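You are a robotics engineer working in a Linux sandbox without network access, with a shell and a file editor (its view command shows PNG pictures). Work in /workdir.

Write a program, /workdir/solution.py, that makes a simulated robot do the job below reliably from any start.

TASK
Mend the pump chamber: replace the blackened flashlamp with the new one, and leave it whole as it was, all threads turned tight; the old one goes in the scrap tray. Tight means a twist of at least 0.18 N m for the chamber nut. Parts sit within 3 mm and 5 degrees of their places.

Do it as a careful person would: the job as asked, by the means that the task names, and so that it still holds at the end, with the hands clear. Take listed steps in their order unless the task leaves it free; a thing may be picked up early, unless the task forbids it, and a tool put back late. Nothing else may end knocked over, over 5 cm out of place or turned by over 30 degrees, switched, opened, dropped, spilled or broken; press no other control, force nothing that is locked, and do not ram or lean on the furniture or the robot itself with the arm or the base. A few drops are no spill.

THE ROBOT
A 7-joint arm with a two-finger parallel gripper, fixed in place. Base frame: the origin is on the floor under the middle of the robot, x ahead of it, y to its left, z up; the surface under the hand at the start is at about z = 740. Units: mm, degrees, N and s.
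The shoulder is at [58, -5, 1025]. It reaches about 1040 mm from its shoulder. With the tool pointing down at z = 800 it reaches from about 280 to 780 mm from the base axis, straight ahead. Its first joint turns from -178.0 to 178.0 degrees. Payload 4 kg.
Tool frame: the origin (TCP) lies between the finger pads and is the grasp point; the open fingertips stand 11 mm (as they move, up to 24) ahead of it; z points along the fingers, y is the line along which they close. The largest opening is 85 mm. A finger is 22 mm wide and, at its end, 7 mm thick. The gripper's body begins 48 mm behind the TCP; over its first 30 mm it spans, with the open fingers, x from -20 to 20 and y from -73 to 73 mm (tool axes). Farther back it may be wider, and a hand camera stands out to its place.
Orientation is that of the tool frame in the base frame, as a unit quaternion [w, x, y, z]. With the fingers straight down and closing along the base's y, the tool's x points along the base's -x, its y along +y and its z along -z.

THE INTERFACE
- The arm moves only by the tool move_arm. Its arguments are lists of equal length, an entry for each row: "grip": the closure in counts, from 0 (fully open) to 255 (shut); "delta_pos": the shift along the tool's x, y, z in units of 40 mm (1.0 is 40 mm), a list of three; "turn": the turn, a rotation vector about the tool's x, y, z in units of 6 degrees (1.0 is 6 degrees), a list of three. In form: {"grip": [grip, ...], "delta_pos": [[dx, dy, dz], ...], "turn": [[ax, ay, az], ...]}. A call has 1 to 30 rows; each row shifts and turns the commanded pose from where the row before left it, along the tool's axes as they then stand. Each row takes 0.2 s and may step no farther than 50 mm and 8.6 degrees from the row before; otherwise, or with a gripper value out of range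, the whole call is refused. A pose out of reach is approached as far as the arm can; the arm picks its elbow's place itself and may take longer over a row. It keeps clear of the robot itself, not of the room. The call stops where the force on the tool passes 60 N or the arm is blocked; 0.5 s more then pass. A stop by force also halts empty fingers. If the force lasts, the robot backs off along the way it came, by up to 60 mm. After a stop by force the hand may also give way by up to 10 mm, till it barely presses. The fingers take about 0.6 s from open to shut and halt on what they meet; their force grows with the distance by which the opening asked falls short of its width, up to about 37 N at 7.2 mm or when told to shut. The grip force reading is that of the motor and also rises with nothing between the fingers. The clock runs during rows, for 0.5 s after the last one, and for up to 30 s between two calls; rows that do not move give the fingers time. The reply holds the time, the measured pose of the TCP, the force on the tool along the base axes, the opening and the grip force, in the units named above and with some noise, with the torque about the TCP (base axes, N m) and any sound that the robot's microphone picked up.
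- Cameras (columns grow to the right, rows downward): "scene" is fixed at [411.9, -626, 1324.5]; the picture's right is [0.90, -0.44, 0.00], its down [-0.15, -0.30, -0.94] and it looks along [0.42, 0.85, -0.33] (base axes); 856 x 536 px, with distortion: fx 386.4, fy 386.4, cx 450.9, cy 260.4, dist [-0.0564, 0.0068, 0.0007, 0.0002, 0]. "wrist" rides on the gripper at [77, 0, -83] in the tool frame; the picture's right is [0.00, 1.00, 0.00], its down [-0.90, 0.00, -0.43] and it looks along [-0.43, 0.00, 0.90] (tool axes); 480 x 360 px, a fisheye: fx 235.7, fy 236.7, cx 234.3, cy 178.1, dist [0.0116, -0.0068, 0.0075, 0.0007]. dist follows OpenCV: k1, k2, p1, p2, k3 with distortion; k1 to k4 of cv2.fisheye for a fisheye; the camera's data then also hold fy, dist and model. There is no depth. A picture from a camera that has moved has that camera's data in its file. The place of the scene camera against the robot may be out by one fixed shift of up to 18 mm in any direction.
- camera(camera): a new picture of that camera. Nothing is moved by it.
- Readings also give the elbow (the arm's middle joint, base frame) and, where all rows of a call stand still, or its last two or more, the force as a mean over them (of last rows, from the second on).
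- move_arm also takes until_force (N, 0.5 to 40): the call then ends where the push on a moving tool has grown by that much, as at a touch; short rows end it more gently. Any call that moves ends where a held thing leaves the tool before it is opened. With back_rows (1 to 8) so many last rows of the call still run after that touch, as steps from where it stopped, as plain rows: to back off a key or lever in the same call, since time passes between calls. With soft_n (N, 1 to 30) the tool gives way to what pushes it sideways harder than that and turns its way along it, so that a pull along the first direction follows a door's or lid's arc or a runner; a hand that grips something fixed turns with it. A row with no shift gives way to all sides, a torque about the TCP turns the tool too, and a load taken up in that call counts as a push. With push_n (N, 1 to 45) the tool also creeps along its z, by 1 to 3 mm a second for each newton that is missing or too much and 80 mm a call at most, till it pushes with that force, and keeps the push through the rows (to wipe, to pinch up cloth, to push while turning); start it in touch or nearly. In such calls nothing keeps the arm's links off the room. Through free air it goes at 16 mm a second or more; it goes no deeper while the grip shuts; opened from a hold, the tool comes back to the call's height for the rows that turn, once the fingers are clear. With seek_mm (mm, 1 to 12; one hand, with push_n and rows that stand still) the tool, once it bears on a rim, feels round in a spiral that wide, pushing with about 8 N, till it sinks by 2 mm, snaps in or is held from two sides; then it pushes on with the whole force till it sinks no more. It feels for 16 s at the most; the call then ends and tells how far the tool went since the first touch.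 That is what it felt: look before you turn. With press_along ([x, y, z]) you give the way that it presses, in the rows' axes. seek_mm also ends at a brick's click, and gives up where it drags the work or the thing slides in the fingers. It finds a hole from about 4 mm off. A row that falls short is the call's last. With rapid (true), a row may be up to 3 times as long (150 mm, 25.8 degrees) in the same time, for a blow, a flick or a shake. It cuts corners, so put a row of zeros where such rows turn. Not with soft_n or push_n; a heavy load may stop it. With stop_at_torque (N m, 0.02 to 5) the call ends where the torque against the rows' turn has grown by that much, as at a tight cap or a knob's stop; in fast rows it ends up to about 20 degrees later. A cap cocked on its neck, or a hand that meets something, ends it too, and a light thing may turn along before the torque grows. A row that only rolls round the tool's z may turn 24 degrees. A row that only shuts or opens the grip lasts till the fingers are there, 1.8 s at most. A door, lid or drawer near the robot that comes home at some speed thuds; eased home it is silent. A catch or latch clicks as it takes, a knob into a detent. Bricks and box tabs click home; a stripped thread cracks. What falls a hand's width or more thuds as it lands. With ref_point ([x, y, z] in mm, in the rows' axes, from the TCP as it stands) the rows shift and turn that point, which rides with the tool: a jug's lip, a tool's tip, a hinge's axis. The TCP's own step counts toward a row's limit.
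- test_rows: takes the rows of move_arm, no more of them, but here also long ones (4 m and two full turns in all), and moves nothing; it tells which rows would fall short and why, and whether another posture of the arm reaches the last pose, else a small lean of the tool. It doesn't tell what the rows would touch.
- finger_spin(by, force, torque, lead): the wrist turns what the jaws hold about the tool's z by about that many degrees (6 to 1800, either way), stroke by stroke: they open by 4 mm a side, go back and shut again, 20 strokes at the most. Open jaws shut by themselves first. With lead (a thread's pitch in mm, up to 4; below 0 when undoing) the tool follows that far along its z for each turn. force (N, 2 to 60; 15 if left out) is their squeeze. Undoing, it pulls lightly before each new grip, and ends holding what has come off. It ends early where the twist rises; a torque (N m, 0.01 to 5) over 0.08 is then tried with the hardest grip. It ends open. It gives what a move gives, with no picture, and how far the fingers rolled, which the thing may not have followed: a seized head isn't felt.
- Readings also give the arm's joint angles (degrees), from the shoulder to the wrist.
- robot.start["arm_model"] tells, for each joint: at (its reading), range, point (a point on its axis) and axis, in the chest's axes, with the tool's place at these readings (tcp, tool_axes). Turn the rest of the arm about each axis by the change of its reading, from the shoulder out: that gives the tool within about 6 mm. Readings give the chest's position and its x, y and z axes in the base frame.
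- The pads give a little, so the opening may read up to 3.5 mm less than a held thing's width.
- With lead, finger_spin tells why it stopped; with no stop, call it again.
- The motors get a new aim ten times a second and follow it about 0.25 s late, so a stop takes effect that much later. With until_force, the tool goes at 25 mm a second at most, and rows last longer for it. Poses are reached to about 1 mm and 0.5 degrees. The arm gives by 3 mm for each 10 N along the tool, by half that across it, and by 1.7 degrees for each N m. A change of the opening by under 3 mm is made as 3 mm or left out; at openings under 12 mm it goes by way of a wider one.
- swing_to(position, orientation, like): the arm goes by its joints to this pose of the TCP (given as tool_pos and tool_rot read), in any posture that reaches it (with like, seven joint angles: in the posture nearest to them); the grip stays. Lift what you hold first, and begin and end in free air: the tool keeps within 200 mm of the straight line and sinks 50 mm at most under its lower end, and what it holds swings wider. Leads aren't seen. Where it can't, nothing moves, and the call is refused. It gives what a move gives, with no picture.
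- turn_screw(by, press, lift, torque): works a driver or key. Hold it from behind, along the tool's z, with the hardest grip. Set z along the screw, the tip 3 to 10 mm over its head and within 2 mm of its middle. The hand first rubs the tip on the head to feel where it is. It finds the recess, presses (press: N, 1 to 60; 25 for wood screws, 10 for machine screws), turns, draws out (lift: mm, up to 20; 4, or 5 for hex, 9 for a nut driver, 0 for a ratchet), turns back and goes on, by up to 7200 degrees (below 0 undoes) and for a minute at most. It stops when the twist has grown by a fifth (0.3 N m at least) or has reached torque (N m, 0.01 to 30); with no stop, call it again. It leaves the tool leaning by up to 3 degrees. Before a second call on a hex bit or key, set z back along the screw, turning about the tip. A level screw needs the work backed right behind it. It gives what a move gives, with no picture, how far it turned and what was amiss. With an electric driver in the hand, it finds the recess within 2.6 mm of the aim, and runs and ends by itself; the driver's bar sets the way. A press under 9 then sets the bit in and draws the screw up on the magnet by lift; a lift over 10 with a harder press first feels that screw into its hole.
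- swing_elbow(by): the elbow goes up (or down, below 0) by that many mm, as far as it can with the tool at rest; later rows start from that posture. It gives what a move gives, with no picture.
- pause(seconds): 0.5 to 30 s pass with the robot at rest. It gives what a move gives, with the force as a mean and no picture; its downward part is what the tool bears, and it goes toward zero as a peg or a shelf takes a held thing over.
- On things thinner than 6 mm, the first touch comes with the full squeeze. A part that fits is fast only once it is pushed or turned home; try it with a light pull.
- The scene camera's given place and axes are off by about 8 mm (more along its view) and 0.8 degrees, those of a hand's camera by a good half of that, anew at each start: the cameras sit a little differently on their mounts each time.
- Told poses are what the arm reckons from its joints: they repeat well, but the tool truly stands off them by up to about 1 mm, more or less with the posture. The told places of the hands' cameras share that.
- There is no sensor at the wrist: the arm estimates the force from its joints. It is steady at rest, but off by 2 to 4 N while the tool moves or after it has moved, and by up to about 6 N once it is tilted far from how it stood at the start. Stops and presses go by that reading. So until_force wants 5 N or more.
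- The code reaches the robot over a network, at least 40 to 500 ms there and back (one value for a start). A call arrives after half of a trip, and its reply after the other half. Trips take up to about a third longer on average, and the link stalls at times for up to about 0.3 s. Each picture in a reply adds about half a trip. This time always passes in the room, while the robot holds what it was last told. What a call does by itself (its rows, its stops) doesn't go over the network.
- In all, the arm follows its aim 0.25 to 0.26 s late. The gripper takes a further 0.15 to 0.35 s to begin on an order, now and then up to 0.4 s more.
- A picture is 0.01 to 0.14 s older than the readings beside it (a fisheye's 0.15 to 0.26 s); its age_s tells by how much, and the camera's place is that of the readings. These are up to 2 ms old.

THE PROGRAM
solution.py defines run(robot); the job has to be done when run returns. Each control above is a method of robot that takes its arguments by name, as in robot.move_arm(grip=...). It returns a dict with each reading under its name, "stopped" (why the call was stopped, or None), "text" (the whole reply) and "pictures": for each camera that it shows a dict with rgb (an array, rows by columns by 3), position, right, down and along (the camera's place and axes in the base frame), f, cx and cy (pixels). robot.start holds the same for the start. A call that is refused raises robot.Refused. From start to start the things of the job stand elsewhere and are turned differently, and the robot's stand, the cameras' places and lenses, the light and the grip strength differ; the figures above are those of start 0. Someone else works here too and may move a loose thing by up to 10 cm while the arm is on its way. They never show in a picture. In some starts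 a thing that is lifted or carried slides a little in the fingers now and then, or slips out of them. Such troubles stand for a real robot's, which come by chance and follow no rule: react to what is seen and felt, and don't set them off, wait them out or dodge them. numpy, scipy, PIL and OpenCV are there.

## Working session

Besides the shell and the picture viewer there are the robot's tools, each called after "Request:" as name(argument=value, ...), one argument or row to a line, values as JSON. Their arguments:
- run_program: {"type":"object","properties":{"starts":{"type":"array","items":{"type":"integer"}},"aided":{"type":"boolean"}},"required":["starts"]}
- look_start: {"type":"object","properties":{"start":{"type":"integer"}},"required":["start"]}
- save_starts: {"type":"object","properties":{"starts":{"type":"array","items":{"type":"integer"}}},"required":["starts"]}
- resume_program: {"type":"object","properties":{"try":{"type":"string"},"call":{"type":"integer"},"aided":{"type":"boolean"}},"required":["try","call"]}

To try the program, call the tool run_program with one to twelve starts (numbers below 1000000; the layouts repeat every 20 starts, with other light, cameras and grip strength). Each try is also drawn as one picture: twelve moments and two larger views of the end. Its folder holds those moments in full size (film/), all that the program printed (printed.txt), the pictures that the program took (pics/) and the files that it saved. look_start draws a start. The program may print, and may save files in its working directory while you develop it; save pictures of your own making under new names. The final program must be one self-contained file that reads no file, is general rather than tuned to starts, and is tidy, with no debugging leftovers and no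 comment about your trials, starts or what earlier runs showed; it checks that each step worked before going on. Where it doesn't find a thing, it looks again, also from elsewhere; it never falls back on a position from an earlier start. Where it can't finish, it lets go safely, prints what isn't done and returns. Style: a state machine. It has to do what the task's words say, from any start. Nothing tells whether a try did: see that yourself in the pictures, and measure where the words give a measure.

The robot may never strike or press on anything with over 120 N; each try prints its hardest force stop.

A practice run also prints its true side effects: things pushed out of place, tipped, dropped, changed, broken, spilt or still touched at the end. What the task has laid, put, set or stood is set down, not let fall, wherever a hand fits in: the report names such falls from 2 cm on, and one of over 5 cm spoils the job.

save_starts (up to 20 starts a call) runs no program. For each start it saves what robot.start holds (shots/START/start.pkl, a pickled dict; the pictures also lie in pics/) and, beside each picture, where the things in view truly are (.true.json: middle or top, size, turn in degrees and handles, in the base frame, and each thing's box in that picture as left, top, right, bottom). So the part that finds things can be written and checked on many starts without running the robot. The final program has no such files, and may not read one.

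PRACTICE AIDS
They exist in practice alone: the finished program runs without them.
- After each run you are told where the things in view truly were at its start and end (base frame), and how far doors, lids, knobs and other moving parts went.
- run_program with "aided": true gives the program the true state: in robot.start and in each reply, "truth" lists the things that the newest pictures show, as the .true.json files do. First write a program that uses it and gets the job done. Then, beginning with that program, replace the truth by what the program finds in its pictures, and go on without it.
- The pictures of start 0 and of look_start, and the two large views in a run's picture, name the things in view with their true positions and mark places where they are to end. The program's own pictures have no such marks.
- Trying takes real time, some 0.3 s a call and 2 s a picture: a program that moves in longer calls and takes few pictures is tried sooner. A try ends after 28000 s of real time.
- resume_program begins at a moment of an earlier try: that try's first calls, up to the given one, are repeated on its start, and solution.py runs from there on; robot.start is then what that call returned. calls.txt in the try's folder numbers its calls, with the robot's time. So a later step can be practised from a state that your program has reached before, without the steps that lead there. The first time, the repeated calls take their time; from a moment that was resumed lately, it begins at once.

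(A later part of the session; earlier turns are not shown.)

```bash
cd /workdir && sed -n 1,420p src/ctl.py
```

```text
@dataclass(eq=False)
class Part:
    name: str
    kind: Kind
    pose: np.ndarray         # where it was last seen
    seat: np.ndarray = None  # where it goes in the chamber
    seated: bool = False


# ---------------------------------------------------------------------------------- the arm

class Setback(Exception):
    """A step failed, but another go may mend it."""


class Stuck(Exception):
    """The job can't go on."""


def upright(heading):
    """The angles of the tool pointing down. Its heading is the bearing of its x, where the camera is."""
    return heading, 0.0, 180.0


def tool_angles(tool, heading_near):
    heading, pitch, roll = angles_of(tool)
    return np.array([nearest(heading, heading_near), pitch, nearest(roll, 180)])


class Arm:
    """Moves the tool to poses in the base frame, and takes pictures with the hand camera."""

    SHUT = 255

    def __init__(self, robot):
        self.robot = robot
        self.mount, self.gain = np.eye(4), np.ones(3)  # the camera's corrections: pose and white balance
        self.grip = 0
        model = robot.start["arm_model"]
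        shoulder, elbow, wrist = np.array(model["point"])[1:6:2]
        self.shoulder = shoulder + robot.start["chest position"]
        self.reach, self.hand_length = norm(elbow - shoulder) + norm(wrist - elbow) - 15, norm(model["tcp"] - wrist)
        self.read(robot.start)
        self.rebase()

    def read(self, reply):
        self.reply, self.gap = reply, reply["finger_gap"]
        self.tool = frame(reply["tool_pos"])
        self.tool[:3, :3] = Rotation.from_quat(np.roll(reply["tool_rot"], -1)).as_matrix()
        return reply["stopped"] or ""

    def rebase(self):
        """Take the measured pose for the commanded one. The heading counts turns as the wrist does."""
        wrist = self.reply["joint angles"][-1] + math.degrees(math.atan2(self.tool[1, 3], self.tool[0, 3]))
        self.aim, self.angles = self.tool.copy(), tool_angles(self.tool, wrist)

    @property
    def position(self):
        return place_of(self.aim)

    @property
    def heading(self):
        return self.angles[0]

    def within_reach(self, position, angles):
        """These angles, leant outwards if the wrist could not get there otherwise."""
        tool, axis = frame(position, *angles), np.cross(position - self.shoulder, UP)
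        for _ in range(15):
            if norm(apply(tool, -self.hand_length * UP) - self.shoulder) > self.reach:
                tool[:3, :3] = Rotation.from_rotvec(axis / norm(axis), degrees=True).as_matrix() @ tool[:3, :3]
        return tool_angles(tool, angles[0])

    def send(self, rows, **guard):
        for first in range(0, len(rows), 30):
            batch = np.array(rows[first:first + 30])
            stop = self.read(self.robot.move_arm(grip=[self.grip] * len(batch), delta_pos=(batch[:, :3] / 40).tolist(),
                                                 turn=(batch[:, 3:] / 6).tolist(), **guard))
            if stop:
                self.rebase()
                return stop
        return ""

    def move(self, position, angles=None, step=30.0, **guard):
        """Go in a straight line, so many mm a row. Gives the reason if it was stopped."""
        angles = self.within_reach(position, self.angles if angles is None else angles)
        shift, turn = position - self.position, angles - self.angles
        count = max(1, math.ceil(norm(shift) / step), math.ceil(norm(turn) / 7))
        rows, aim = [], self.aim
        for share in np.arange(1, count + 1) / count:
            goal = frame(self.position + share * shift, *self.angles + share * turn)
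            change, aim = inv(aim) @ goal, goal
            rows.append(np.r_[place_of(change), Rotation.from_matrix(change[:3, :3]).as_rotvec(degrees=True)])
        stop = self.send(rows + [np.zeros(6)] * 2, **guard)
        if stop:
            return stop
        error = inv(aim) @ self.tool
        if norm(place_of(error)) > 6 or norm(angles_of(error)) > 4:
            self.rebase()
            return "the pose is out of reach"
        # Rows are relative, so the reckoned aim is drawn a little towards each measured pose.
        self.aim, self.angles = aim @ frame(place_of(error) / 4, *angles_of(error) / 4), angles
        return ""

    def go(self, position, angles=None, step=30.0, **guard):
        """A move that has to arrive."""
        stop = self.move(position, angles, step, **guard)
        if stop:
            raise Setback(stop)

    def touch(self, position, step):
        """Creep towards a position and come to rest. Tells whether something was in the way."""
        stop = self.move(position, step=step, until_force=6)
        self.rest()
        return bool(stop)

    def square_up(self, position):
        """Swing to a position in free air, with the elbow up and every joint near the middle of its range."""
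        with suppress(self.robot.Refused):
            self.read(self.robot.swing_to(position=position, orientation=[0, 1, 0, 0], like=[0, 20, 0, 80, 0, 80, 0]))
            self.rebase()

    def wring(self, rows, degrees):
        """Roll clockwise, so many degrees a row. Gives the twist that is felt right after."""
        self.send([(0, 0, 0, 0, 0, degrees)] * rows)
        self.rebase()
        return self.reply["torque"][2]

    def rest(self, rows=3):
        self.send([np.zeros(6)] * rows)

    def counts(self, gap):
        return round(self.SHUT * max(1 - gap / 85, 0))

    def set_gap(self, gap):
        self.grip = self.counts(gap)
        self.rest()

    def spin(self, **settings):
        """Gives the reason if it was stopped, and how far the fingers rolled."""
        stop = self.read(self.robot.finger_spin(**settings))
        self.grip = self.SHUT if self.reply["grasp_force"] > 8 else self.counts(self.gap)
        self.rebase()
        return stop, abs(float(self.reply.get("fingers rolled", 0)))

    def view(self, reply):
        return View(reply["pictures"]["wrist"], self.tool, self.gap, self.mount, self.gain)

    def look(self):
        return self.view(self.robot.camera(camera="wrist"))


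# ---------------------------------------------------------------------------------- handling

CLEARANCE = 88      # over the bench, of the fingertips or of what they carry
SLACK = 14          # of the open fingers round a part
SURE = 0.72         # the least sureness for a part on the bench
FAIRLY_SURE = 0.35  # the same against the colours of the chamber or the tray
NUDGES = ((0, 0), (0, 0), (0.8, 0), (-0.8, 0), (0, 0.8), (0, -0.8), (1.6, 0), (-1.6, 0))


class Handler:
    """Finds, picks up and puts down parts round the chamber."""

    def __init__(self, robot):
        self.arm = Arm(robot)
        self.chamber = frame((540, 0, 740), -90)  # on the bench, with x along the chamber
        self.parts = []
        self.held, self.hold = None, None  # the part in the fingers, and its pose in the tool's frame

    @property
    def bench(self):
        return self.chamber[2, 3]

    @property
    def lengthwise(self):
        """The nearer heading along the chamber."""
        return nearest(yaw_of(self.chamber), 90 if self.arm.heading > 10 else -90, 180)

    @property
    def crosswise(self):
        return nearest(yaw_of(self.chamber) + 90, 0, 180)

    @property
    def clear_height(self):
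        hanging = self.hold[2, 3] + self.held.kind.size[2] / 2 if self.held else 0
        return self.bench + CLEARANCE + max(hanging, fingertip(0))

    def outwards(self, place):
        """The heading at which both fingers stand alike far from the chamber."""
        x, y, _ = apply(inv(self.chamber), place)
        return nearest(yaw_of(self.chamber) + math.degrees(math.atan2(y, x - np.clip(x, -80, 80))), -10, 180)

    def rise(self):
        if self.arm.position[2] < self.clear_height - 2:
            self.arm.go(at_height(self.arm.position, self.clear_height), step=10)

    def travel(self, position, heading):
        """Go over a position, high enough to pass over the chamber."""
        self.rise()
        self.arm.go(at_height(position, max(position[2], self.clear_height)), upright(heading), 18 if self.held else 35)

    # Finding

    def look_at(self, place, heading, height):
        """A picture with a place in the middle of what the fingers leave free."""
        over = frame((min(place[0], self.chamber[0, 3] + 110), place[1], self.bench + height), heading)
        self.travel(apply(over, (0.18 * (height + 83) - 77, 0, 0)), heading)
        if self.arm.grip and not self.held:
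            self.arm.set_gap(85)
        return self.arm.look()

    def look_round(self, place):
        """Pictures to search in, each with the middle and the radius of its field."""
        yield self.look_at(place, self.crosswise, 170), place, 170
        for offset in 0, 200, -200:
            middle = apply(self.chamber, (offset, 0, 0))
            yield self.look_at(middle, self.crosswise, 250), middle, 300
        for heading in -90, 90:
            yield self.look_at(place, heading, 180), place, 220

    def is_twin(self, part, pose):
        """Whether another part of the same kind is known to be at this pose."""
        return any(norm((other.pose - pose)[:2, 3]) < 20 for other in self.parts
                   if other.kind is part.kind and other is not part)

    def spot(self, part, view, middle, radius):
        """The pose at which a picture best shows the part lying on the bench, if it does."""
        kind, best, best_merit = part.kind, None, 0.55
        for guess, colour_score in kind.candidates(view, at_height(middle, self.bench + kind.size[2] / 2), radius):
            pose, sureness = kind.measure(view, guess)
            if sureness > SURE and sureness * colour_score > best_merit and not self.is_twin(part, pose):
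                best, best_merit = pose, sureness * colour_score
        return best

    def note_found(self, part, pose, view):
        """Take up a new pose. A round part's x is set so that the fingers have the most room."""
        def room(yaw):
            local = grid(14, 36, 2)
            free = view.colours(apply(frame(at_height(place_of(pose), self.bench), yaw), local))["bench"]
            return round(free[abs(local[..., 1]) > 20].mean(), 1)

        if part.kind.period:
            yaw = nearest(yaw_of(pose), yaw_of(part.pose), part.kind.period)
        else:
            yaw = max(self.outwards(place_of(pose)) + np.array([0, 30, -30, 60, -60, 90]), key=room)
        part.pose, part.seated = pose @ frame(yaw=yaw - yaw_of(pose)), False

    def find(self, part):
        """Search the bench for a part."""
        for view, middle, radius in self.look_round(place_of(part.pose)):
            pose = self.spot(part, view, middle, radius)
            if pose is not None:
                return self.note_found(part, pose, view)
        raise Stuck(f"the {part.name} is nowhere to be seen")

    def look_about(self, place):
        """Pictures of a place from three sides."""
        return [self.look_at(place + side, self.crosswise, 140) for side in ((-50, 60, 0), (-50, -60, 0), (10, 0, 0))]

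    def find_again(self, part):
        """Search near where a part was, where it may lie at any height and slant; then search the bench."""
        kind, place = part.kind, place_of(part.pose)
        views = self.look_about(place)
        guesses = [part.seat]
        for height in self.bench + kind.size[2] / 2 + np.arange(0, 72, 8):
            guesses.append(frame(at_height(place, height), yaw_of(part.pose)))
            guesses += [guess for guess, _ in kind.candidates(views[-1], at_height(place, height), 100, step=2)]
        guesses.sort(key=lambda guess: -sum(kind.likeness(view, guess) * match_edges(view, guess, kind.outline, 3).closeness(guess) for view in views))
        fits = [kind.triangulate(views, guess) for guess in [guess for guess in guesses if not self.is_twin(part, guess)][:6]]
        pose, sureness = max(fits, key=lambda fit: fit[1], default=(None, 0))
        if sureness < 0.5:
            return self.find(part)
        lying = frame(at_height(place_of(pose), self.bench + kind.size[2] / 2), yaw_of(pose))
        self.note_found(part, lying if distance(pose, lying) < 2 else pose, views[-1])

    def sees(self, part, view):
        """Whether a picture shows the part about where it was. Its pose is brought up to date."""
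        pose, sureness = part.kind.measure(view, part.pose)
        on_bench = part.pose[2, 3] - part.kind.size[2] / 2 < self.bench + 2
        if sureness < (SURE if on_bench else FAIRLY_SURE) or distance(pose, part.pose) > (3 if part.seated else 6):
            return False
        if sureness > SURE and (part.kind is NUT or not part.seated):
            part.pose = pose
        return True

    def parking_spot(self, part, later=()):
        """A free place on the bench, if possible away from its front edge, that leaves room for later parts."""
        step = 2
        local = grid(240, 160, step)
        x, y, points = local[..., 0], local[..., 1], apply(self.chamber, local)
        views = [self.look_at(place_of(self.chamber) - (back, 0, 0), self.crosswise, 250) for back in (85, 0)]
        free = cv2.medianBlur(np.any([view.colours(points)["bench"] for view in views], axis=0).astype(np.uint8), 3)
        in_reach = abs(norm(points[..., :2], axis=-1) - 540) < 220
        for other in sorted([part, *later], key=lambda each: -each.kind.size[0]):
            length, width, height = other.kind.size
            roomy, tight = (cv2.erode(free, np.ones(((width + spare) // step, (length + spare) // step), np.uint8)) > 0
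                            for spare in (56, 42))
            fits = tight & in_reach & box(420 - length, 260 - width)(x, y)
            if not fits.any():
                continue
            cost = norm(points - place_of(other.seat), axis=-1) - 0.3 * points[..., 0] + 200 * ~roomy
            spot = local[fits][np.argmin(cost[fits])]
            if other is part:
                place = apply(self.chamber, spot + height / 2 * UP)
                return frame(place, yaw_of(part.seat) if part.kind.period else self.outwards(place))
            free[box(length, width)(x - spot[0], y - spot[1])] = 0
        raise Setback(f"the bench has no room for the {part.name}")

    # Picking up

    def grasp_for(self, part):
        """The tool's position and angles: along the part, with the camera off the back of the bench."""
        heading = nearest(yaw_of(part.pose), -10, 180)
        if apply(frame(place_of(part.pose), heading), (77, 0, 0))[0] > self.chamber[0, 3] + 185:
            heading -= math.copysign(180, heading)
        tool = part.pose @ frame(part.kind.depth * UP, heading - yaw_of(part.pose), roll=180)
        return place_of(tool), tool_angles(tool, heading)

    def approach(self, part):
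        """Bring the open fingers round a part, making sure on the way that it is still there."""
        arm = self.arm
        for _ in range(3):
            self.travel(place_of(part.pose), self.grasp_for(part)[1][0])
            arm.set_gap(part.kind.thickness + SLACK)
            if self.sees(part, arm.look()):
                break
            self.find_again(part)
        else:
            raise Setback(f"the {part.name} can't be made out from close by")
        position, angles = self.grasp_for(part)
        arm.go(position + (arm.position - position)[2] * part.pose[:3, 2], angles)
        if arm.move(position, step=3, until_force=8) and norm(arm.position - position) > 3:
            part.pose = part.pose @ frame(yaw=0 if part.kind.period else 60)
            raise Setback(f"the fingers met something on the way down to the {part.name}")
        if not self.sees(part, arm.look()):
            raise Setback(f"the {part.name} is no longer between the fingers")

    def hold_on(self, part):
        """The pose of a part in the fingers that have shut on it. They centre it and square it up."""
        if abs(self.arm.gap - part.kind.thickness) > 3.5:
            raise Setback(f"the fingers did not shut on the {part.name}")
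        x, _, z = place_of(inv(self.arm.tool) @ part.pose)
        backwards = part.kind.period and part.pose[:3, 0] @ self.arm.tool[:3, 0] < 0
        return frame((x, 0, z), 180 * bool(backwards), roll=180)

    def pick_up(self, part):
        self.approach(part)
        self.arm.set_gap(0)
        if not part.seated:
            self.sees(part, self.arm.look())
        hold = self.hold_on(part)
        if self.arm.move(self.arm.position + 12 * UP, step=2, until_force=15):
            raise Setback(f"the {part.name} did not come up")
        self.held, self.hold, part.seated = part, hold, False

    def check_hold(self):
        """Make sure that the part is still in the fingers, and see whether it has slid."""
        arm, kind = self.arm, self.held.kind
        if arm.gap < kind.thickness - 3.5:
            raise Setback(f"the {self.held.name} slipped out of the fingers")
        view, holds = arm.look(), [frame(slide * UP) @ self.hold for slide in np.arange(0, 12.5, 0.5)]
        scores = [match_edges(view, arm.tool @ hold, kind.outline, 3).closeness(arm.tool @ hold) for hold in holds]
        if max(scores) > max(scores[:3]) + 0.1:
            self.hold = holds[np.argmax(scores)]

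    # Putting down

    def tool_for(self, pose):
        """The tool's position and angles that bring the held part to a pose."""
        tool = pose @ inv(self.hold)
        return place_of(tool), tool_angles(tool, 0)

    def lower(self, goal):
        """Carry the held part over a pose and lower it. Tells whether it came to rest at that height."""
        arm = self.arm
        nudges, leeway = (NUDGES, 2.4) if goal is self.held.seat else (NUDGES[:1], 9)
        self.rise()
        self.check_hold()
        position, angles = self.tool_for(goal)
        self.travel(position, angles[0])
        headroom = (self.held.kind.size[2] + 2) * UP
        for nudge in nudges:
            self.check_hold()
            position, angles = self.tool_for(goal @ frame((*nudge, 0)))
            if not arm.move(position + headroom, angles, step=3, until_force=8):
                arm.touch(position - 7 * UP, step=1.2)
            self.check_hold()
            if (arm.tool @ self.hold - goal)[2, 3] < leeway:
                return True
            arm.go(at_height(arm.position, max(arm.position[2], position[2] + headroom[2])), step=5)
        return False

    def let_go(self):
        """Open the fingers and withdraw them upwards."""
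        part, self.held = self.held, None
        part.pose = self.arm.tool @ self.hold
        self.arm.set_gap(part.kind.thickness + SLACK)
        self.arm.go(self.arm.position + 25 * UP, step=6)
        self.travel(self.arm.position, self.arm.heading)

    def set_aside(self):
        if self.lower(self.parking_spot(self.held)):
            self.let_go()

    def transfer(self, part, goal):
        """Move a part to a pose, and see that it is there."""
        seating = goal is part.seat
        if not self.held:
            self.pick_up(part)
        if not self.lower(goal):
            if seating:
                self.set_aside()
            raise Setback(f"the {part.name} would not go down into its place")
        self.let_go()
        part.pose, part.seated = goal, seating
        if not self.sees(part, self.arm.look()):
            raise Setback(f"the {part.name} doesn't lie where it was put")
```

```bash
cd /workdir && sed -n 420,900p src/ctl.py; cat src/dev.py src/drop.py
```

```text
    def recover(self):
        """After a setback: see what the fingers still have, and get clear."""
        arm, part = self.arm, self.held
        arm.rest(6)
        if part and arm.gap < part.kind.thickness - 3.5:
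            part.pose, self.held = arm.tool @ self.hold, None
        elif not part and arm.grip == arm.SHUT and arm.gap > 3:
            arm.set_gap(arm.gap + SLACK)
        arm.move(at_height(arm.position, max(arm.position[2], self.clear_height)), step=10)


# ---------------------------------------------------------------------------------- the job

# Heights over the bench.
COVER_TOP, COVER_SEAT, REFLECTOR_SEAT, LAMP_SEAT, NUT_LOOSE, NUT_HOME, TRAY_FLOOR = 61, 43.5, 39, 40, 74, 68, 4
STUD = 81     # from the chamber's middle
PITCH = 1.0
TIGHT = 0.18  # N m
GOES = 6      # at any one state


class State(Enum):
    FIND_CHAMBER = "find the chamber"
    CALIBRATE = "measure the chamber"
    TAKE_STOCK = "find the new lamp and the scrap tray"
    REMOVE_NUT = "take off the nuts"
    REMOVE_COVER = "take off the cover"
    REMOVE_REFLECTOR = "take out the reflector"
    READ_POLARITY = "find the red contact"
    SCRAP_OLD_LAMP = "lay the old lamp in the scrap tray"
    FIT_NEW_LAMP = "fit the new lamp"
    FIT_REFLECTOR = "put back the reflector"
    FIT_COVER = "put back the cover"
    SET_NUT = "set the nuts on their studs"
    RUN_DOWN_NUT = "screw the nuts down"
    TIGHTEN_NUTS = "turn the nuts tight"
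    INSPECT = "look the work over"
    DONE = "done"


class Job(Handler):
    """The states. Each has a method of its name that returns the next state, and may be run again after a setback."""

    def add_part(self, name, kind, place):
        seat = self.chamber @ frame(place)
        self.parts.append(Part(name, kind, seat, seat, seated=True))
        return self.parts[-1]

    def spot_cover(self, view, radius):
        """The cover on the chamber, as the camera sees it before it is calibrated."""
        guesses = COVER.candidates(view, at_height(view.eye, self.bench + COVER_SEAT), radius, step=3)
        doubt = (15, 15, 15, 5, 0.5, 0.5)
        fits = [fit_pose([view], cover_outline, guess, doubt, (16, 8, 4, 2.5)) for guess, _ in guesses]
        pose, confirmed = max(fits, key=lambda fit: fit[1], default=(None, 0))
        return pose if confirmed > 0.6 else None

    def feel_height(self, place, expected):
        """The height of what is at a place, by a touch with the shut fingers."""
        self.travel(at_height(place, expected + fingertip(0) + 25), self.lengthwise)
        self.arm.set_gap(0)
        touched = self.arm.touch(at_height(place, expected + fingertip(0) - 20), step=1.5)
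        height = self.arm.tool[2, 3] - fingertip(0)
        self.arm.go(self.arm.position + 25 * UP, step=10)
        if not touched:
            raise Setback("the chamber was seen but can't be felt")
        return height

    def feel_nut(self, nut):
        """How high a nut on its stud is over the bench."""
        half = NUT.size[2] / 2
        height = self.feel_height(place_of(nut.pose), self.bench + NUT_HOME + half) - half
        nut.pose = frame(at_height(place_of(nut.pose), height), yaw_of(nut.seat))
        return height - self.bench

    def turn_nut(self, nut, rise):
        """Screw the nut between the fingers so far up its stud, or down if that is negative."""
        arm, way, turns = self.arm, math.copysign(1, rise), abs(rise) / PITCH
        for _ in range(6):
            arm.go(place_of(nut.pose) + (NUT.depth + 1) * UP, upright(self.crosswise))
            stop, rolled = arm.spin(by=-way * 360 * min(turns, 3), force=37, lead=-way * PITCH,
                                    torque=0.8 if rise > 0 else 0.3)
            done = min(rolled / 360, turns)
            nut.pose, turns = frame(way * PITCH * done * UP) @ nut.pose, turns - done
            if "come off" in stop:
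                self.held, self.hold, nut.seated = nut, frame((NUT.depth + 1) * UP, roll=180), False
            if self.held or turns < 0.1:
                return

    def unscrew(self, nut):
        """Turn a nut till it is in the fingers, or loose on the tip of its stud."""
        height = self.feel_nut(nut)
        self.approach(nut)
        if nut.seated:
            nut.seat = frame(at_height(place_of(nut.pose), self.bench + NUT_LOOSE), yaw_of(nut.seat))
            self.turn_nut(nut, max(NUT_LOOSE - height, 0) + 0.7)

    def tighten(self, nut):
        """Turn a nut with the hardest grip till the pads slip. Gives the twist that they then keep up."""
        arm, twists = self.arm, []
        self.approach(nut)
        position = place_of(nut.pose) + NUT.depth * UP
        for _ in range(4):
            arm.go(position, upright(self.crosswise + 28))
            arm.set_gap(0)
            twist = arm.wring(8, 7)
            arm.set_gap(NUT.thickness + SLACK)
            twists.append(twist - arm.reply["torque"][2])
        return np.mean(twists)

    def find_tray(self):
        """Search till the tray has been seen from right above."""
        for _ in range(3):
            before = self.tray.pose
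            self.find(self.tray)
            if distance(self.tray.pose, before) < 30:
                return
        raise Setback("the scrap tray doesn't stay where it was seen")

    def find_chamber(self):
        arm = self.arm
        lookouts = [(500, -250), (500, 250), (650, 0), (400, 0)]
        arm.square_up([500, 0, 1080])
        cover = self.spot_cover(arm.look(), 500)
        while True:
            if cover is not None:
                self.chamber = frame(at_height(place_of(cover), self.bench), nearest(yaw_of(cover), -90, 180))
                cover = self.spot_cover(self.look_at(place_of(cover), self.lengthwise, 250), 200)
            if cover is not None:
                break
            if not lookouts:
                raise Stuck("the pump chamber is nowhere to be seen")
            cover = self.spot_cover(self.look_at(lookouts.pop(0), arm.heading, 340), 500)
        top = self.feel_height(place_of(cover), cover[2, 3] + COVER_TOP - COVER_SEAT)
        self.chamber = frame(at_height(place_of(cover), top - COVER_TOP), nearest(yaw_of(cover), -90, 180))
        return State.CALIBRATE

    def calibrate(self):
        """Look at the cover from three sides, then solve for the chamber's pose and the camera's mount."""
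        arm, matches = self.arm, []
        first, across = self.lengthwise, self.crosswise
        viewpoints = ((first, (-25, 0, 170)), (first, (0, 0, 112)),
                      (across, (-30, STUD, 125)), (across, (-30, 0, 112)), (across, (-30, -STUD, 125)),
                      (2 * across - first, (0, 0, 112)), (2 * across - first, (-25, 0, 170)))
        arm.set_gap(85)
        for heading, offset in viewpoints:
            self.travel(apply(frame(place_of(self.chamber), heading), offset), heading)
            view = arm.look()
            cover = self.spot_cover(view, 150)
            if cover is not None:
                turn = frame(yaw=180 * (cover[:3, 0] @ self.chamber[:3, 0] < 0))
                matches.append(match_edges(view, cover @ turn, cover_outline, 2))
        if len(matches) < 6:
            raise Setback("the cover can't be made out from close by")

        def poses(values):
            return frame(values[:3], *values[3:6]), self.chamber @ frame((*values[6:8], 0), values[8])

        def errors(values):
            mount, chamber = poses(values)
            for found in matches:
                found.view.camera = found.view.told @ mount
            return np.concatenate([found.misfit(chamber @ frame(COVER_SEAT * UP)) for found in matches])

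        solution = least_squares(errors, least_squares(errors, np.zeros(9)).x, loss="cauchy", f_scale=0.5)
        if np.median(abs(solution.fun)) > 0.7:
            raise Setback("the pictures of the cover don't agree")
        arm.mount, self.chamber = poses(solution.x)
        return State.TAKE_STOCK

    def take_stock(self):
        view, points = self.look_at(place_of(self.chamber), self.crosswise, 250), apply(self.chamber, grid(150, 140, 4))
        bench_colours = view.sample(view.project(points))[view.shows(points)] + 1
        self.arm.gain = self.arm.gain * np.median(bench_colours[:, 1:2] / bench_colours, axis=0)
        self.parts = []
        self.nuts = [self.add_part("nut", NUT, (end, 0, NUT_LOOSE)) for end in (STUD, -STUD)]
        self.nuts_on, self.nuts_off, self.nuts_tight = list(self.nuts), [], []
        self.cover = self.add_part("cover", COVER, COVER_SEAT * UP)
        self.reflector = self.add_part("reflector", REFLECTOR, REFLECTOR_SEAT * UP)
        self.old_lamp = self.add_part("old lamp", OLD_LAMP, LAMP_SEAT * UP)
        self.new_lamp = Part("new lamp", NEW_LAMP, self.chamber)
        self.tray = Part("scrap tray", TRAY, self.chamber)
        self.find(self.new_lamp)
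        self.find(self.tray)
        return State.REMOVE_NUT

    def remove_nut(self):
        nut, *others = self.nuts_on
        spot = self.parking_spot(nut, [*others, self.cover, self.reflector])
        if nut.seated:
            self.unscrew(nut)
        self.transfer(nut, spot)
        self.nuts_off.append(self.nuts_on.pop(0))
        return State.REMOVE_NUT if self.nuts_on else State.REMOVE_COVER

    def remove_cover(self):
        self.transfer(self.cover, self.parking_spot(self.cover, [self.reflector]))
        return State.REMOVE_REFLECTOR

    def remove_reflector(self):
        self.transfer(self.reflector, self.parking_spot(self.reflector))
        return State.READ_POLARITY

    def read_polarity(self):
        """A lamp's red end belongs in the red contact."""
        view = self.look_at(place_of(self.chamber), self.crosswise, 150)
        contacts = [apply(self.chamber, grid(10, 9, 1) + (end, 0, LAMP_SEAT + 4)) for end in (55, -55)]
        ahead, behind = (view.colours(points)["red"].mean() for points in contacts)
        if abs(ahead - behind) < 0.3:
            raise Setback("the red contact can't be told from the other")
        seat = self.chamber @ frame(LAMP_SEAT * UP, 0 if ahead > behind else 180)
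        self.old_lamp.pose = self.old_lamp.seat = self.new_lamp.seat = seat
        return State.SCRAP_OLD_LAMP

    def scrap_old_lamp(self):
        self.find_tray()
        place = at_height(place_of(self.tray.pose), self.bench + TRAY_FLOOR + OLD_LAMP.size[2] / 2)
        self.transfer(self.old_lamp, frame(place, nearest(yaw_of(self.tray.pose), yaw_of(self.old_lamp.pose), 180)))
        return State.INSPECT if self.new_lamp.seated else State.FIT_NEW_LAMP

    def fit_new_lamp(self):
        self.transfer(self.new_lamp, self.new_lamp.seat)
        return State.FIT_REFLECTOR

    def fit_reflector(self):
        self.transfer(self.reflector, self.reflector.seat)
        return State.FIT_COVER

    def fit_cover(self):
        self.transfer(self.cover, self.cover.seat)
        return State.SET_NUT

    def set_nut(self):
        nut = self.nuts_off[0]
        self.transfer(nut, nut.seat)
        return State.RUN_DOWN_NUT

    def run_down_nut(self):
        nut = self.nuts_off[0]
        for _ in range(3):
            self.approach(nut)
            if not nut.seated:
                return State.SET_NUT
            self.turn_nut(nut, self.bench + NUT_HOME - 0.3 - nut.pose[2, 3])
            if abs(self.feel_nut(nut) - NUT_HOME) < 0.7:
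                nut.pose = frame((NUT_HOME - NUT_LOOSE) * UP) @ nut.seat
                self.nuts_on.append(self.nuts_off.pop(0))
                return State.SET_NUT if self.nuts_off else State.TIGHTEN_NUTS
        print("A nut binds before it is down, so it is set on anew.")
        self.unscrew(nut)
        return State.SET_NUT

    def tighten_nuts(self):
        self.nuts_tight += [nut for nut in self.nuts if nut not in self.nuts_tight and self.tighten(nut) > TIGHT]
        if len(self.nuts_tight) < len(self.nuts):
            raise Setback("the twist on a nut reads too low")
        return State.INSPECT

    def inspect(self):
        self.find_tray()
        lamp = self.old_lamp
        if not self.sees(lamp, self.look_at(place_of(lamp.pose), self.crosswise, 130)):
            self.find_again(lamp)
        ends = apply(inv(self.tray.pose) @ lamp.pose, [(end * OLD_LAMP.size[0] / 2, 0, 0) for end in (1, -1)])
        if (abs(ends) > np.array(TRAY.size) / 2).any():
            return State.SCRAP_OLD_LAMP
        view = self.look_at(place_of(self.chamber), self.crosswise, 200)
        for part in self.cover, *self.nuts:
            if not self.sees(part, view):
                raise Setback(f"the {part.name} doesn't show in its place")
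        return State.DONE

    def give_up(self, state, reason):
        """Tell what is left, set down what the fingers hold, and get clear."""
        states = list(State)
        print(f"Stopped: {reason}. Not done: {'; '.join(each.value for each in states[states.index(state):-1])}.")
        for _ in range(3):
            with suppress(Setback, self.arm.robot.Refused):
                self.recover()
                if self.held:
                    self.set_aside()
                if not self.held:
                    return


def run(robot):
    job, state, goes = Job(robot), State.FIND_CHAMBER, Counter()
    try:
        while state is not State.DONE:
            goes[state] += 1
            if goes[state] > GOES + 1:
                raise Stuck(f"too many goes to {state.value}")
            try:
                state = getattr(job, state.name.lower())()
            except Setback as setback:
                print(f"Another go to {state.value}: {setback}")
                job.recover()
    except (Stuck, robot.Refused) as reason:
        job.give_up(state, reason)
    else:
        print("The new lamp is in, the chamber is shut and tight, and the old lamp is in the scrap tray.")


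# ================= development hooks (not part of the final program)
import pickle as _pk, time as _time, traceback as _tb, builtins as _b, sys as _sys
_LOG = open('log.txt', 'w'); _N = [0]; _J = [None]
def _log(*a):
    _b.print(f"{_J[0].arm.reply['t']:7.1f}" if _J[0] else '', *[np.round(x, 2).tolist() if isinstance(x, (np.ndarray, float)) else x for x in a], file=_LOG, flush=True)
def print(*a):
    _log('PRINT', *a)
    if not str(a[0]).startswith(('Another', 'DROP')): _b.print(str(a[0])[:90] if 'Traceback' not in str(a[0]) else a[0][-600:])
_KEY = {'nut': 'nut', 'cover': 'chamber cover', 'reflector': 'refl', 'old lamp': 'black', 'new lamp': 'new', 'scrap tray': 'tray'}
def _true(view, part, pose):
    T = [t for t in getattr(view, 'truth', []) if _KEY[part.name] in t['name'] and 'centre' in t]
    if not T: return ''
    t = min(T, key=lambda t: norm(t['centre'] - place_of(pose)))
    return f"true-est {np.round(t['centre'] - place_of(pose), 1).tolist()} yaw {t['yaw']} tilt {t['tilt']}"
def _look(self):
    r = self.robot.camera(camera='wrist'); v = self.view(r); T = r.get('truth') or []; v.truth = T['things'] if isinstance(T, dict) else T
    _N[0] += 1; v.n = _N[0]; self.lastview = v; j = _J[0]
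    d = dict(r['pictures']['wrist']); d['png'] = cv2.imencode('.png', d.pop('rgb'))[1]
    d.update(tool=self.tool, gap=self.gap, mount=self.mount, gain=self.gain, truth=v.truth, chamber=j.chamber, hold=j.hold, held=j.held and j.held.name)
    _pk.dump(d, open(f'{v.n:03d}.pkl', 'wb')); return v
Arm.look = _look
def _wrap(cls, name, after):
    f = getattr(cls, name)
    def g(self, *a, **k):
        r = f(self, *a, **k); after(self, r, *a, **k); return r
    setattr(cls, name, g)
_wrap(Handler, '__init__', lambda s, r, *a: _J.__setitem__(0, s))
_sees = Handler.sees
def _sees2(s, part, view):
    p, q = part.kind.measure(view, part.pose); d = place_of(p) - place_of(part.pose); r = _sees(s, part, view)
    _log('sees', _sys._getframe(1).f_code.co_name, part.name, 'seated' if part.seated else 'loose', f'#{view.n}', bool(r), 'q', float(q), 'shift', d[:2], _true(view, part, part.pose)); return r
Handler.sees = _sees2
_wrap(Handler, 'check_hold', lambda s, r, *a: _log('hold', s.held.name, f'#{s.arm.lastview.n}', s.hold[[0, 2], 3], 'pitch', float(np.degrees(s.hold[2, 0])), 'z', float((s.arm.tool @ s.hold)[2, 3] - s.bench), r, _true(s.arm.lastview, s.held, s.arm.tool @ s.hold)))
_wrap(Handler, 'note_found', lambda s, r, p, *a: _log('found', p.name, f'#{s.arm.lastview.n}', apply(inv(s.chamber), place_of(p.pose)), yaw_of(p.pose), _true(s.arm.lastview, p, p.pose)))
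_wrap(Handler, 'parking_spot', lambda s, r, p, *a: _log('park', p.name, apply(inv(s.chamber), place_of(r))))
_wrap(Handler, 'lower', lambda s, r, g, *a: _log('lower', s.held.name, r, 'dz', float((s.arm.tool @ s.hold - g)[2, 3])))
_wrap(Arm, 'spin', lambda s, r, **k: _log('spin', k['by'], r, place_of(s.tool), s.gap, s.reply['grasp_force']))
_wrap(Arm, 'touch', lambda s, r, p, **k: _log('touch', r, place_of(s.tool) - p, s.reply['ft_force']))
_wrap(Arm, 'read', lambda s, r, reply: [_log('SOUND', k, reply[k]) for k in reply if 'sound' in k or 'hear' in k] + [_log('STOP', r) for _ in [0] if r and 'as much as' not in r])
_wrap(Job, 'tighten', lambda s, r, n: _log('tighten', float(r), _TQ[-16:][2::4], _TQ[-16:][3::4]))
_TQ = []
_wrap(Arm, 'read', lambda s, r, reply: _TQ.append(float(reply['torque'][2])))
_wrap(Job, 'feel_height', lambda s, r, *a: _log('felt', float(r), float(r - s.bench)))
for _s in State:
    if _s is not State.DONE: _wrap(Job, _s.name.lower(), lambda s, r: _log('STATE ->', r.name))
_wrap(Job, 'calibrate', lambda s, r: _log('cal', place_of(s.arm.mount), place_of(s.chamber), yaw_of(s.chamber), s.arm.gain))
_run = run
def run(robot):
    try: _run(robot)
    except Exception: print(_tb.format_exc())
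    T = robot.camera(camera='scene').get('truth') or []
    for t in T:
        if 'centre' in t and any(k in t['name'] for k in _KEY.values()): _log('END', t['name'], apply(inv(_J[0].chamber), t['centre']), t['yaw'], t['tilt'])


# ---- practice only: let parts fall on purpose to exercise the recovery
_RNG = np.random.default_rng(int(_time.time() * 1e6) % 2**32); _DROPS = [0]
_lower = Handler.lower
def _lower2(s, goal):
    a, part = s.arm, s.held
    if _RNG.random() < P_DROP.get(part.name, 0.3) and _DROPS[0] < 6:
        _DROPS[0] += 1; mode = _RNG.choice(['lift', 'mid', 'down'], p=[0.55, 0.2, 0.25]); pos, ang = s.tool_for(goal)
        if mode == 'lift': h = _RNG.uniform(5, 40); a.go(a.position + h * UP, step=10)
        elif mode == 'mid': h = _RNG.uniform(0, 1); s.rise(); s.travel(a.position + h * at_height(pos - a.position, 0), a.heading + h * (ang[0] - a.heading))
        else: h = _RNG.uniform(15, 45); s.travel(pos, ang[0]); a.move(pos + h * UP, ang, step=5, until_force=8)
        a.set_gap(part.kind.thickness + 4); a.go(a.position + 15 * UP); a.set_gap(0); a.rest(5)
        T = a.robot.camera(camera='scene').get('truth') + a.robot.camera(camera='wrist').get('truth')
        T = [t for t in T if _KEY[part.name] in t['name'] and 'centre' in t]
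        t = min(T, key=lambda t: norm((t['centre'] - a.position)[:2])) if T else None
        print('DROP', part.name, mode, round(h, 1), t and (np.round(apply(inv(s.chamber), t['centre'])).astype(int).tolist(), t['yaw'], t['tilt']))
        raise Setback('drop')
    return _lower(s, goal)
Handler.lower = _lower2
def _fast_turn(s, nut, rise):
    a, way = s.arm, math.copysign(1, rise); n = math.ceil(abs(rise) / (200 / 360))
    for i in range(n):
        a.go(place_of(nut.pose) + (NUT.depth + 1) * UP); a.send([(0, 0, 0, 0, 0, (a.heading + way * 100) / 10)] * 10); a.rebase(); a.set_gap(0)
        a.send([(0, 0, -way * 0.055, 0, 0, -way * 20)] * 10); a.rebase(); a.set_gap(38); nut.pose = frame(rise / n * UP) @ nut.pose
Job.turn_nut = _fast_turn
P_DROP = {'nut': 0.2, 'cover': 0.3, 'reflector': 0.4, 'old lamp': 0.5, 'new lamp': 0.5}
```

Request:
run_program(
  starts=[28,31,12,17,19,4,13,35,1,6,9,22],
  aided=true,
)

```text
start 28: the program ran to its end; ended at 955 s after 529 calls; force stops 0; side effects: none; picture: runs/027_start28/film.png
truly, at the start (base frame, mm): new flashlamp middle [650.0, 23.0, 746.0], turned 147.0 degrees; chamber cover middle [540.0, 80.0, 783.0], turned -90.0 degrees; chamber nut middle [540.0, 161.0, 808.0], turned -90.0 degrees; chamber nut middle [540.0, -1.0, 808.0], turned -90.0 degrees; scrap tray top [624.0, 354.0, 744.0], turned -83.0 degrees
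truly, at the end (base frame, mm): 
Stopped: too many goes to take out the reflector. Not done: take out the reflector; find t

start 31: the program ran to its end; ended at 829 s after 413 calls; force stops 0; side effects: none; picture: runs/027_start31/film.png
truly, at the start (base frame, mm): new flashlamp middle [652.0, -266.0, 746.0], turned 116.0 degrees; chamber cover middle [640.0, -70.0, 783.0], turned -90.0 degrees; chamber nut middle [640.0, 11.0, 808.0], turned -90.0 degrees; chamber nut middle [640.0, -151.0, 808.0], turned -90.0 degrees; scrap tray top [755.0, 207.0, 744.0], turned -75.0 degrees; yellow lens cap middle [545.0, 342.0, 746.0], turned -90.0 degrees; blue lens cap middle [609.0, 342.0, 746.0], turned -90.0 degrees
truly, at the end (base frame, mm): new flashlamp middle [652.0, -266.0, 746.0], turned 116.0 degrees; ceramic reflector middle [640.0, -70.0, 779.0], turned -90.0 degrees; chamber cover middle [551.0, -71.0, 757.0], turned -84.0 degrees; chamber nut middle [730.0, 12.0, 747.0], turned 17.0 degrees; chamber nut middle [730.0, -151.0, 747.0], turned 86.0 degrees; blackened flashlamp middle [640.0, -70.0, 780.0], turned -90.0 degrees; scrap tray top [755.0, 207.0, 744.0], turned -75.0 degrees; pump chamber leaflet middle [941.0, -174.0, 873.0], turned -90.0 degrees; scrap tray middle [755.0, 207.0, 751.0], turned -75.0 degrees
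Stopped: too many goes to take off the cover. Not done: take off the cover; take out the r

start 12: the program ran to its end; ended at 694 s after 344 calls; force stops 0; side effects: none; picture: runs/027_start12/film.png
truly, at the start (base frame, mm): new flashlamp middle [661.0, -85.0, 746.0], turned 175.0 degrees; chamber cover middle [540.0, -70.0, 783.0], turned -90.0 degrees; chamber nut middle [540.0, 11.0, 808.0], turned -90.0 degrees; chamber nut middle [540.0, -151.0, 808.0], turned -90.0 degrees; scrap tray top [638.0, 200.0, 744.0], turned -68.0 degrees; pump chamber leaflet middle [844.0, -181.0, 873.0], turned -89.0 degrees
truly, at the end (base frame, mm): new flashlamp middle [661.0, -85.0, 746.0], turned 175.0 degrees; chamber cover middle [540.0, -70.0, 783.0], turned -90.0 degrees; chamber nut middle [549.0, 214.0, 747.0], turned -62.0 degrees; chamber nut middle [630.0, -151.0, 747.0], turned 106.0 degrees; scrap tray top [638.0, 200.0, 744.0], turned -68.0 degrees; scrap tray middle [638.0, 200.0, 751.0], turned -68.0 degrees; red lens cap middle [573.0, 342.0, 746.0], turned -90.0 degrees; blue lens cap middle [509.0, 342.0, 746.0], turned -90.0 degrees; purple lens cap middle [637.0, 342.0, 746.0], turned -90.0 degrees; yellow lens cap middle [445.0, 342.0, 746.0], turned -90.0 degrees; pump chamber leaflet middle [844.0, -181.0, 873.0], turned -89.0 degrees; green lens cap middle [701.0, 342.0, 746.0], turned -90.0 degrees; microscope leaflet middle [851.0, 260.0, 873.0], turned 90.0 degrees
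Stopped: too many goes to take off the nuts. Not done: take off the nuts; take off the cov

start 17: the program ran to its end; ended at 1104 s after 666 calls; force stops 0; side effects: none; picture: runs/027_start17/film.png
truly, at the start (base frame, mm): new flashlamp middle [381.0, -110.0, 746.0], turned -5.0 degrees; chamber cover middle [440.0, 30.0, 783.0], turned -90.0 degrees; chamber nut middle [440.0, 111.0, 808.0], turned -90.0 degrees; chamber nut middle [440.0, -51.0, 808.0], turned -90.0 degrees; scrap tray top [540.0, 169.0, 744.0], turned -83.0 degrees; pump chamber leaflet middle [738.0, -79.0, 873.0], turned -89.0 degrees
truly, at the end (base frame, mm): chamber cover middle [440.0, 30.0, 783.0], turned -90.0 degrees; chamber nut middle [444.0, 193.0, 747.0], turned 0.0 degrees; chamber nut middle [536.0, -31.0, 747.0], turned 103.0 degrees; blackened flashlamp middle [544.0, 169.0, 750.0], turned -83.0 degrees; scrap tray top [540.0, 169.0, 744.0], turned -83.0 degrees; pump chamber leaflet middle [738.0, -79.0, 873.0], turned -89.0 degrees; scrap tray middle [540.0, 169.0, 751.0], turned -83.0 degrees
Stopped: too many goes to set the nuts on their studs. Not done: set the nuts on their stu

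start 19: the program ran to its end; ended at 1058 s after 523 calls; force stops 0; side effects: none; picture: runs/027_start19/film.png
truly, at the start (base frame, mm): new flashlamp middle [665.0, -132.0, 746.0], turned 81.0 degrees; chamber cover middle [540.0, -70.0, 783.0], turned -90.0 degrees; chamber nut middle [540.0, 11.0, 808.0], turned -90.0 degrees; chamber nut middle [540.0, -151.0, 808.0], turned -90.0 degrees; scrap tray top [669.0, 148.0, 744.0], turned -102.0 degrees
truly, at the end (base frame, mm): new flashlamp middle [665.0, -132.0, 746.0], turned 81.0 degrees; ceramic reflector middle [488.0, 98.0, 755.0], turned -90.0 degrees; chamber cover middle [451.0, -70.0, 757.0], turned -90.0 degrees; chamber nut middle [630.0, 12.0, 747.0], turned 67.0 degrees; chamber nut middle [615.0, -106.0, 747.0], turned -92.0 degrees; blackened flashlamp middle [540.0, -70.0, 780.0], turned -90.0 degrees; scrap tray top [669.0, 148.0, 744.0], turned -102.0 degrees; scrap tray middle [669.0, 148.0, 751.0], turned -102.0 degrees; pump chamber leaflet middle [831.0, -183.0, 873.0], turned -92.0 degrees; blue lens cap middle [509.0, 342.0, 746.0], turned -90.0 degrees; red lens cap middle [573.0, 342.0, 746.0], turned -90.0 degrees; purple lens cap middle [637.0, 342.0, 746.0], turned -90.0 degrees
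Stopped: too many goes to lay the old lamp in the scrap tray. Not done: lay the old lamp i

start 4: the program ran to its end; ended at 669 s after 301 calls; force stops 0; side effects: none; picture: runs/027_start4/film.png
truly, at the start (base frame, mm): new flashlamp middle [518.0, -173.0, 746.0], turned -1.0 degrees; chamber cover middle [490.0, -20.0, 783.0], turned -90.0 degrees; chamber nut middle [490.0, 61.0, 808.0], turned -90.0 degrees; chamber nut middle [490.0, -101.0, 808.0], turned -90.0 degrees; scrap tray top [602.0, 165.0, 744.0], turned -73.0 degrees; pump chamber leaflet middle [804.0, -133.0, 873.0], turned -84.0 degrees; scrap tray middle [602.0, 165.0, 751.0], turned -73.0 degrees
truly, at the end (base frame, mm): new flashlamp middle [518.0, -173.0, 746.0], turned -1.0 degrees; chamber cover middle [490.0, -20.0, 783.0], turned -90.0 degrees; chamber nut middle [490.0, 61.0, 814.0], turned 126.0 degrees; chamber nut middle [577.0, -102.0, 747.0], turned 118.0 degrees; scrap tray top [602.0, 165.0, 744.0], turned -73.0 degrees; scrap tray middle [602.0, 165.0, 751.0], turned -73.0 degrees; pump chamber leaflet middle [804.0, -133.0, 873.0], turned -84.0 degrees; blue lens cap middle [459.0, 392.0, 746.0], turned -90.0 degrees; red lens cap middle [523.0, 392.0, 746.0], turned -90.0 degrees; purple lens cap middle [587.0, 392.0, 746.0], turned -90.0 degrees; green lens cap middle [651.0, 392.0, 746.0], turned -90.0 degrees; microscope leaflet middle [801.0, 310.0, 873.0], turned 90.0 degrees
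Stopped: too many goes to take off the nuts. Not done: take off the nuts; take off the cov

start 13: the program ran to its end; ended at 1684 s after 944 calls; force stops 0; side effects: none; picture: runs/027_start13/film.png
truly, at the start (base frame, mm): new flashlamp middle [566.0, 8.0, 746.0], turned -87.0 degrees; chamber cover middle [440.0, 30.0, 783.0], turned -90.0 degrees; chamber nut middle [440.0, 111.0, 808.0], turned -90.0 degrees; chamber nut middle [440.0, -51.0, 808.0], turned -90.0 degrees; scrap tray top [501.0, 294.0, 744.0], turned -98.0 degrees; scrap tray middle [501.0, 294.0, 751.0], turned -98.0 degrees; blue lens cap middle [409.0, 442.0, 746.0], turned -90.0 degrees; red lens cap middle [473.0, 442.0, 746.0], turned -90.0 degrees; yellow lens cap middle [345.0, 442.0, 746.0], turned -90.0 degrees
truly, at the end (base frame, mm): chamber cover middle [441.0, 29.0, 783.0], turned -90.0 degrees; chamber nut middle [440.0, 111.0, 808.0], turned -28.0 degrees; chamber nut middle [440.0, -51.0, 808.0], turned 143.0 degrees; blackened flashlamp middle [501.0, 294.0, 750.0], turned -98.0 degrees; scrap tray top [501.0, 294.0, 744.0], turned -98.0 degrees; scrap tray middle [501.0, 294.0, 751.0], turned -98.0 degrees; pump chamber leaflet middle [731.0, -75.0, 873.0], turned -93.0 degrees
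The new lamp is in, the chamber is shut and tight, and the old lamp is in the scrap tray.

start 35: the program ran to its end; ended at 636 s after 303 calls; force stops 0; side effects: none; picture: runs/027_start35/film.png
truly, at the start (base frame, mm): new flashlamp middle [489.0, -276.0, 746.0], turned 58.0 degrees; chamber cover middle [540.0, -20.0, 783.0], turned -90.0 degrees; chamber nut middle [540.0, 61.0, 808.0], turned -90.0 degrees; chamber nut middle [540.0, -101.0, 808.0], turned -90.0 degrees; scrap tray top [616.0, 217.0, 744.0], turned -63.0 degrees; scrap tray middle [616.0, 217.0, 751.0], turned -63.0 degrees; pump chamber leaflet middle [825.0, -135.0, 873.0], turned -88.0 degrees
truly, at the end (base frame, mm): new flashlamp middle [489.0, -276.0, 746.0], turned 58.0 degrees; chamber cover middle [540.0, -20.0, 783.0], turned -90.0 degrees; chamber nut middle [540.0, 61.0, 814.0], turned 109.0 degrees; chamber nut middle [573.0, -181.0, 747.0], turned -154.0 degrees; scrap tray top [616.0, 217.0, 744.0], turned -63.0 degrees; scrap tray middle [616.0, 217.0, 751.0], turned -63.0 degrees; pump chamber leaflet middle [825.0, -135.0, 873.0], turned -88.0 degrees; blue lens cap middle [509.0, 392.0, 746.0], turned -90.0 degrees; red lens cap middle [573.0, 392.0, 746.0], turned -90.0 degrees; yellow lens cap middle [445.0, 392.0, 746.0], turned -90.0 degrees; purple lens cap middle [637.0, 392.0, 746.0], turned -90.0 degrees; green lens cap middle [701.0, 392.0, 746.0], turned -90.0 degrees; microscope leaflet middle [851.0, 310.0, 873.0], turned 90.0 degrees
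Stopped: too many goes to take off the nuts. Not done: take off the nuts; take off the cov

start 1: the program ran to its end; ended at 612 s after 319 calls; force stops 0; side effects: none; picture: runs/027_start1/film.png
truly, at the start (base frame, mm): new flashlamp middle [486.0, -323.0, 746.0], turned 136.0 degrees; chamber cover middle [490.0, -20.0, 783.0], turned -90.0 degrees; chamber nut middle [490.0, 61.0, 808.0], turned -90.0 degrees; chamber nut middle [490.0, -101.0, 808.0], turned -90.0 degrees; scrap tray top [581.0, 213.0, 744.0], turned -119.0 degrees; pump chamber leaflet middle [778.0, -122.0, 873.0], turned -90.0 degrees
truly, at the end (base frame, mm): new flashlamp middle [486.0, -323.0, 746.0], turned 136.0 degrees; chamber cover middle [490.0, -20.0, 783.0], turned -90.0 degrees; chamber nut middle [501.0, 63.0, 814.0], turned 100.0 degrees; chamber nut middle [524.0, -181.0, 747.0], turned 24.0 degrees; scrap tray top [581.0, 213.0, 744.0], turned -119.0 degrees; scrap tray middle [581.0, 213.0, 751.0], turned -119.0 degrees; pump chamber leaflet middle [778.0, -122.0, 873.0], turned -90.0 degrees; blue lens cap middle [459.0, 392.0, 746.0], turned -90.0 degrees; red lens cap middle [523.0, 392.0, 746.0], turned -90.0 degrees; yellow lens cap middle [395.0, 392.0, 746.0], turned -90.0 degrees; purple lens cap middle [587.0, 392.0, 746.0], turned -90.0 degrees; green lens cap middle [651.0, 392.0, 746.0], turned -90.0 degrees; microscope leaflet middle [801.0, 310.0, 873.0], turned 90.0 degrees
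Stopped: too many goes to take off the nuts. Not done: take off the nuts; take off the cov

start 6: the program ran to its end; ended at 1692 s after 874 calls; force stops 0; side effects: none; picture: runs/027_start6/film.png
truly, at the start (base frame, mm): new flashlamp middle [517.0, -149.0, 746.0], turned -116.0 degrees; chamber cover middle [590.0, 30.0, 783.0], turned -90.0 degrees; chamber nut middle [590.0, 111.0, 808.0], turned -90.0 degrees; chamber nut middle [590.0, -51.0, 808.0], turned -90.0 degrees; scrap tray top [657.0, 263.0, 744.0], turned -126.0 degrees; pump chamber leaflet middle [868.0, -83.0, 873.0], turned -86.0 degrees
truly, at the end (base frame, mm): chamber cover middle [590.0, 30.0, 783.0], turned -90.0 degrees; chamber nut middle [590.0, 111.0, 808.0], turned -24.0 degrees; chamber nut middle [590.0, -51.0, 808.0], turned -80.0 degrees; blackened flashlamp middle [658.0, 262.0, 750.0], turned -126.0 degrees; scrap tray top [657.0, 263.0, 744.0], turned -126.0 degrees; scrap tray middle [657.0, 263.0, 751.0], turned -126.0 degrees; pump chamber leaflet middle [868.0, -83.0, 873.0], turned -86.0 degrees
The new lamp is in, the chamber is shut and tight, and the old lamp is in the scrap tray.

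start 9: the program ran to its end; ended at 593 s after 317 calls; force stops 0; side effects: none; picture: runs/027_start9/film.png
truly, at the start (base frame, mm): new flashlamp middle [672.0, 54.0, 746.0], turned -77.0 degrees; chamber cover middle [540.0, 80.0, 783.0], turned -90.0 degrees; chamber nut middle [540.0, 161.0, 808.0], turned -90.0 degrees; chamber nut middle [540.0, -1.0, 808.0], turned -90.0 degrees; scrap tray top [604.0, 312.0, 744.0], turned -122.0 degrees
truly, at the end (base frame, mm): new flashlamp middle [672.0, 54.0, 746.0], turned -77.0 degrees; chamber cover middle [540.0, 80.0, 783.0], turned -90.0 degrees; chamber nut middle [540.0, 161.0, 812.0], turned -120.0 degrees; chamber nut middle [631.0, 0.0, 747.0], turned 89.0 degrees; scrap tray top [604.0, 312.0, 744.0], turned -122.0 degrees; scrap tray middle [604.0, 312.0, 751.0], turned -122.0 degrees; pump chamber leaflet middle [820.0, -26.0, 873.0], turned -87.0 degrees; blue lens cap middle [509.0, 492.0, 746.0], turned -90.0 degrees; red lens cap middle [573.0, 492.0, 746.0], turned -90.0 degrees; yellow lens cap middle [445.0, 492.0, 746.0], turned -90.0 degrees; purple lens cap middle [637.0, 492.0, 746.0], turned -90.0 degrees; green lens cap middle [701.0, 492.0, 746.0], turned -90.0 degrees; microscope leaflet middle [851.0, 410.0, 873.0], turned 90.0 degrees
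Stopped: too many goes to take off the nuts. Not done: take off the nuts; take off the cov

start 22: the program ran to its end; ended at 657 s after 316 calls; force stops 0; side effects: none; picture: runs/027_start22/film.png
truly, at the start (base frame, mm): new flashlamp middle [585.0, -15.0, 746.0], turned 114.0 degrees; chamber cover middle [490.0, -20.0, 783.0], turned -90.0 degrees; chamber nut middle [490.0, 61.0, 808.0], turned -90.0 degrees; chamber nut middle [490.0, -101.0, 808.0], turned -90.0 degrees; scrap tray top [573.0, 225.0, 744.0], turned -107.0 degrees; pump chamber leaflet middle [782.0, -125.0, 873.0], turned -92.0 degrees
truly, at the end (base frame, mm): new flashlamp middle [585.0, -15.0, 746.0], turned 114.0 degrees; chamber cover middle [490.0, -20.0, 783.0], turned -90.0 degrees; chamber nut middle [490.0, 61.0, 814.0], turned -32.0 degrees; chamber nut middle [581.0, -116.0, 747.0], turned 105.0 degrees; scrap tray top [573.0, 225.0, 744.0], turned -107.0 degrees; scrap tray middle [573.0, 225.0, 751.0], turned -107.0 degrees; pump chamber leaflet middle [782.0, -125.0, 873.0], turned -92.0 degrees; blue lens cap middle [459.0, 392.0, 746.0], turned -90.0 degrees; red lens cap middle [523.0, 392.0, 746.0], turned -90.0 degrees; purple lens cap middle [587.0, 392.0, 746.0], turned -90.0 degrees; yellow lens cap middle [395.0, 392.0, 746.0], turned -90.0 degrees; green lens cap middle [651.0, 392.0, 746.0], turned -90.0 degrees; microscope leaflet middle [801.0, 310.0, 873.0], turned 90.0 degrees
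Stopped: too many goes to take off the nuts. Not done: take off the nuts; take off the cov
```

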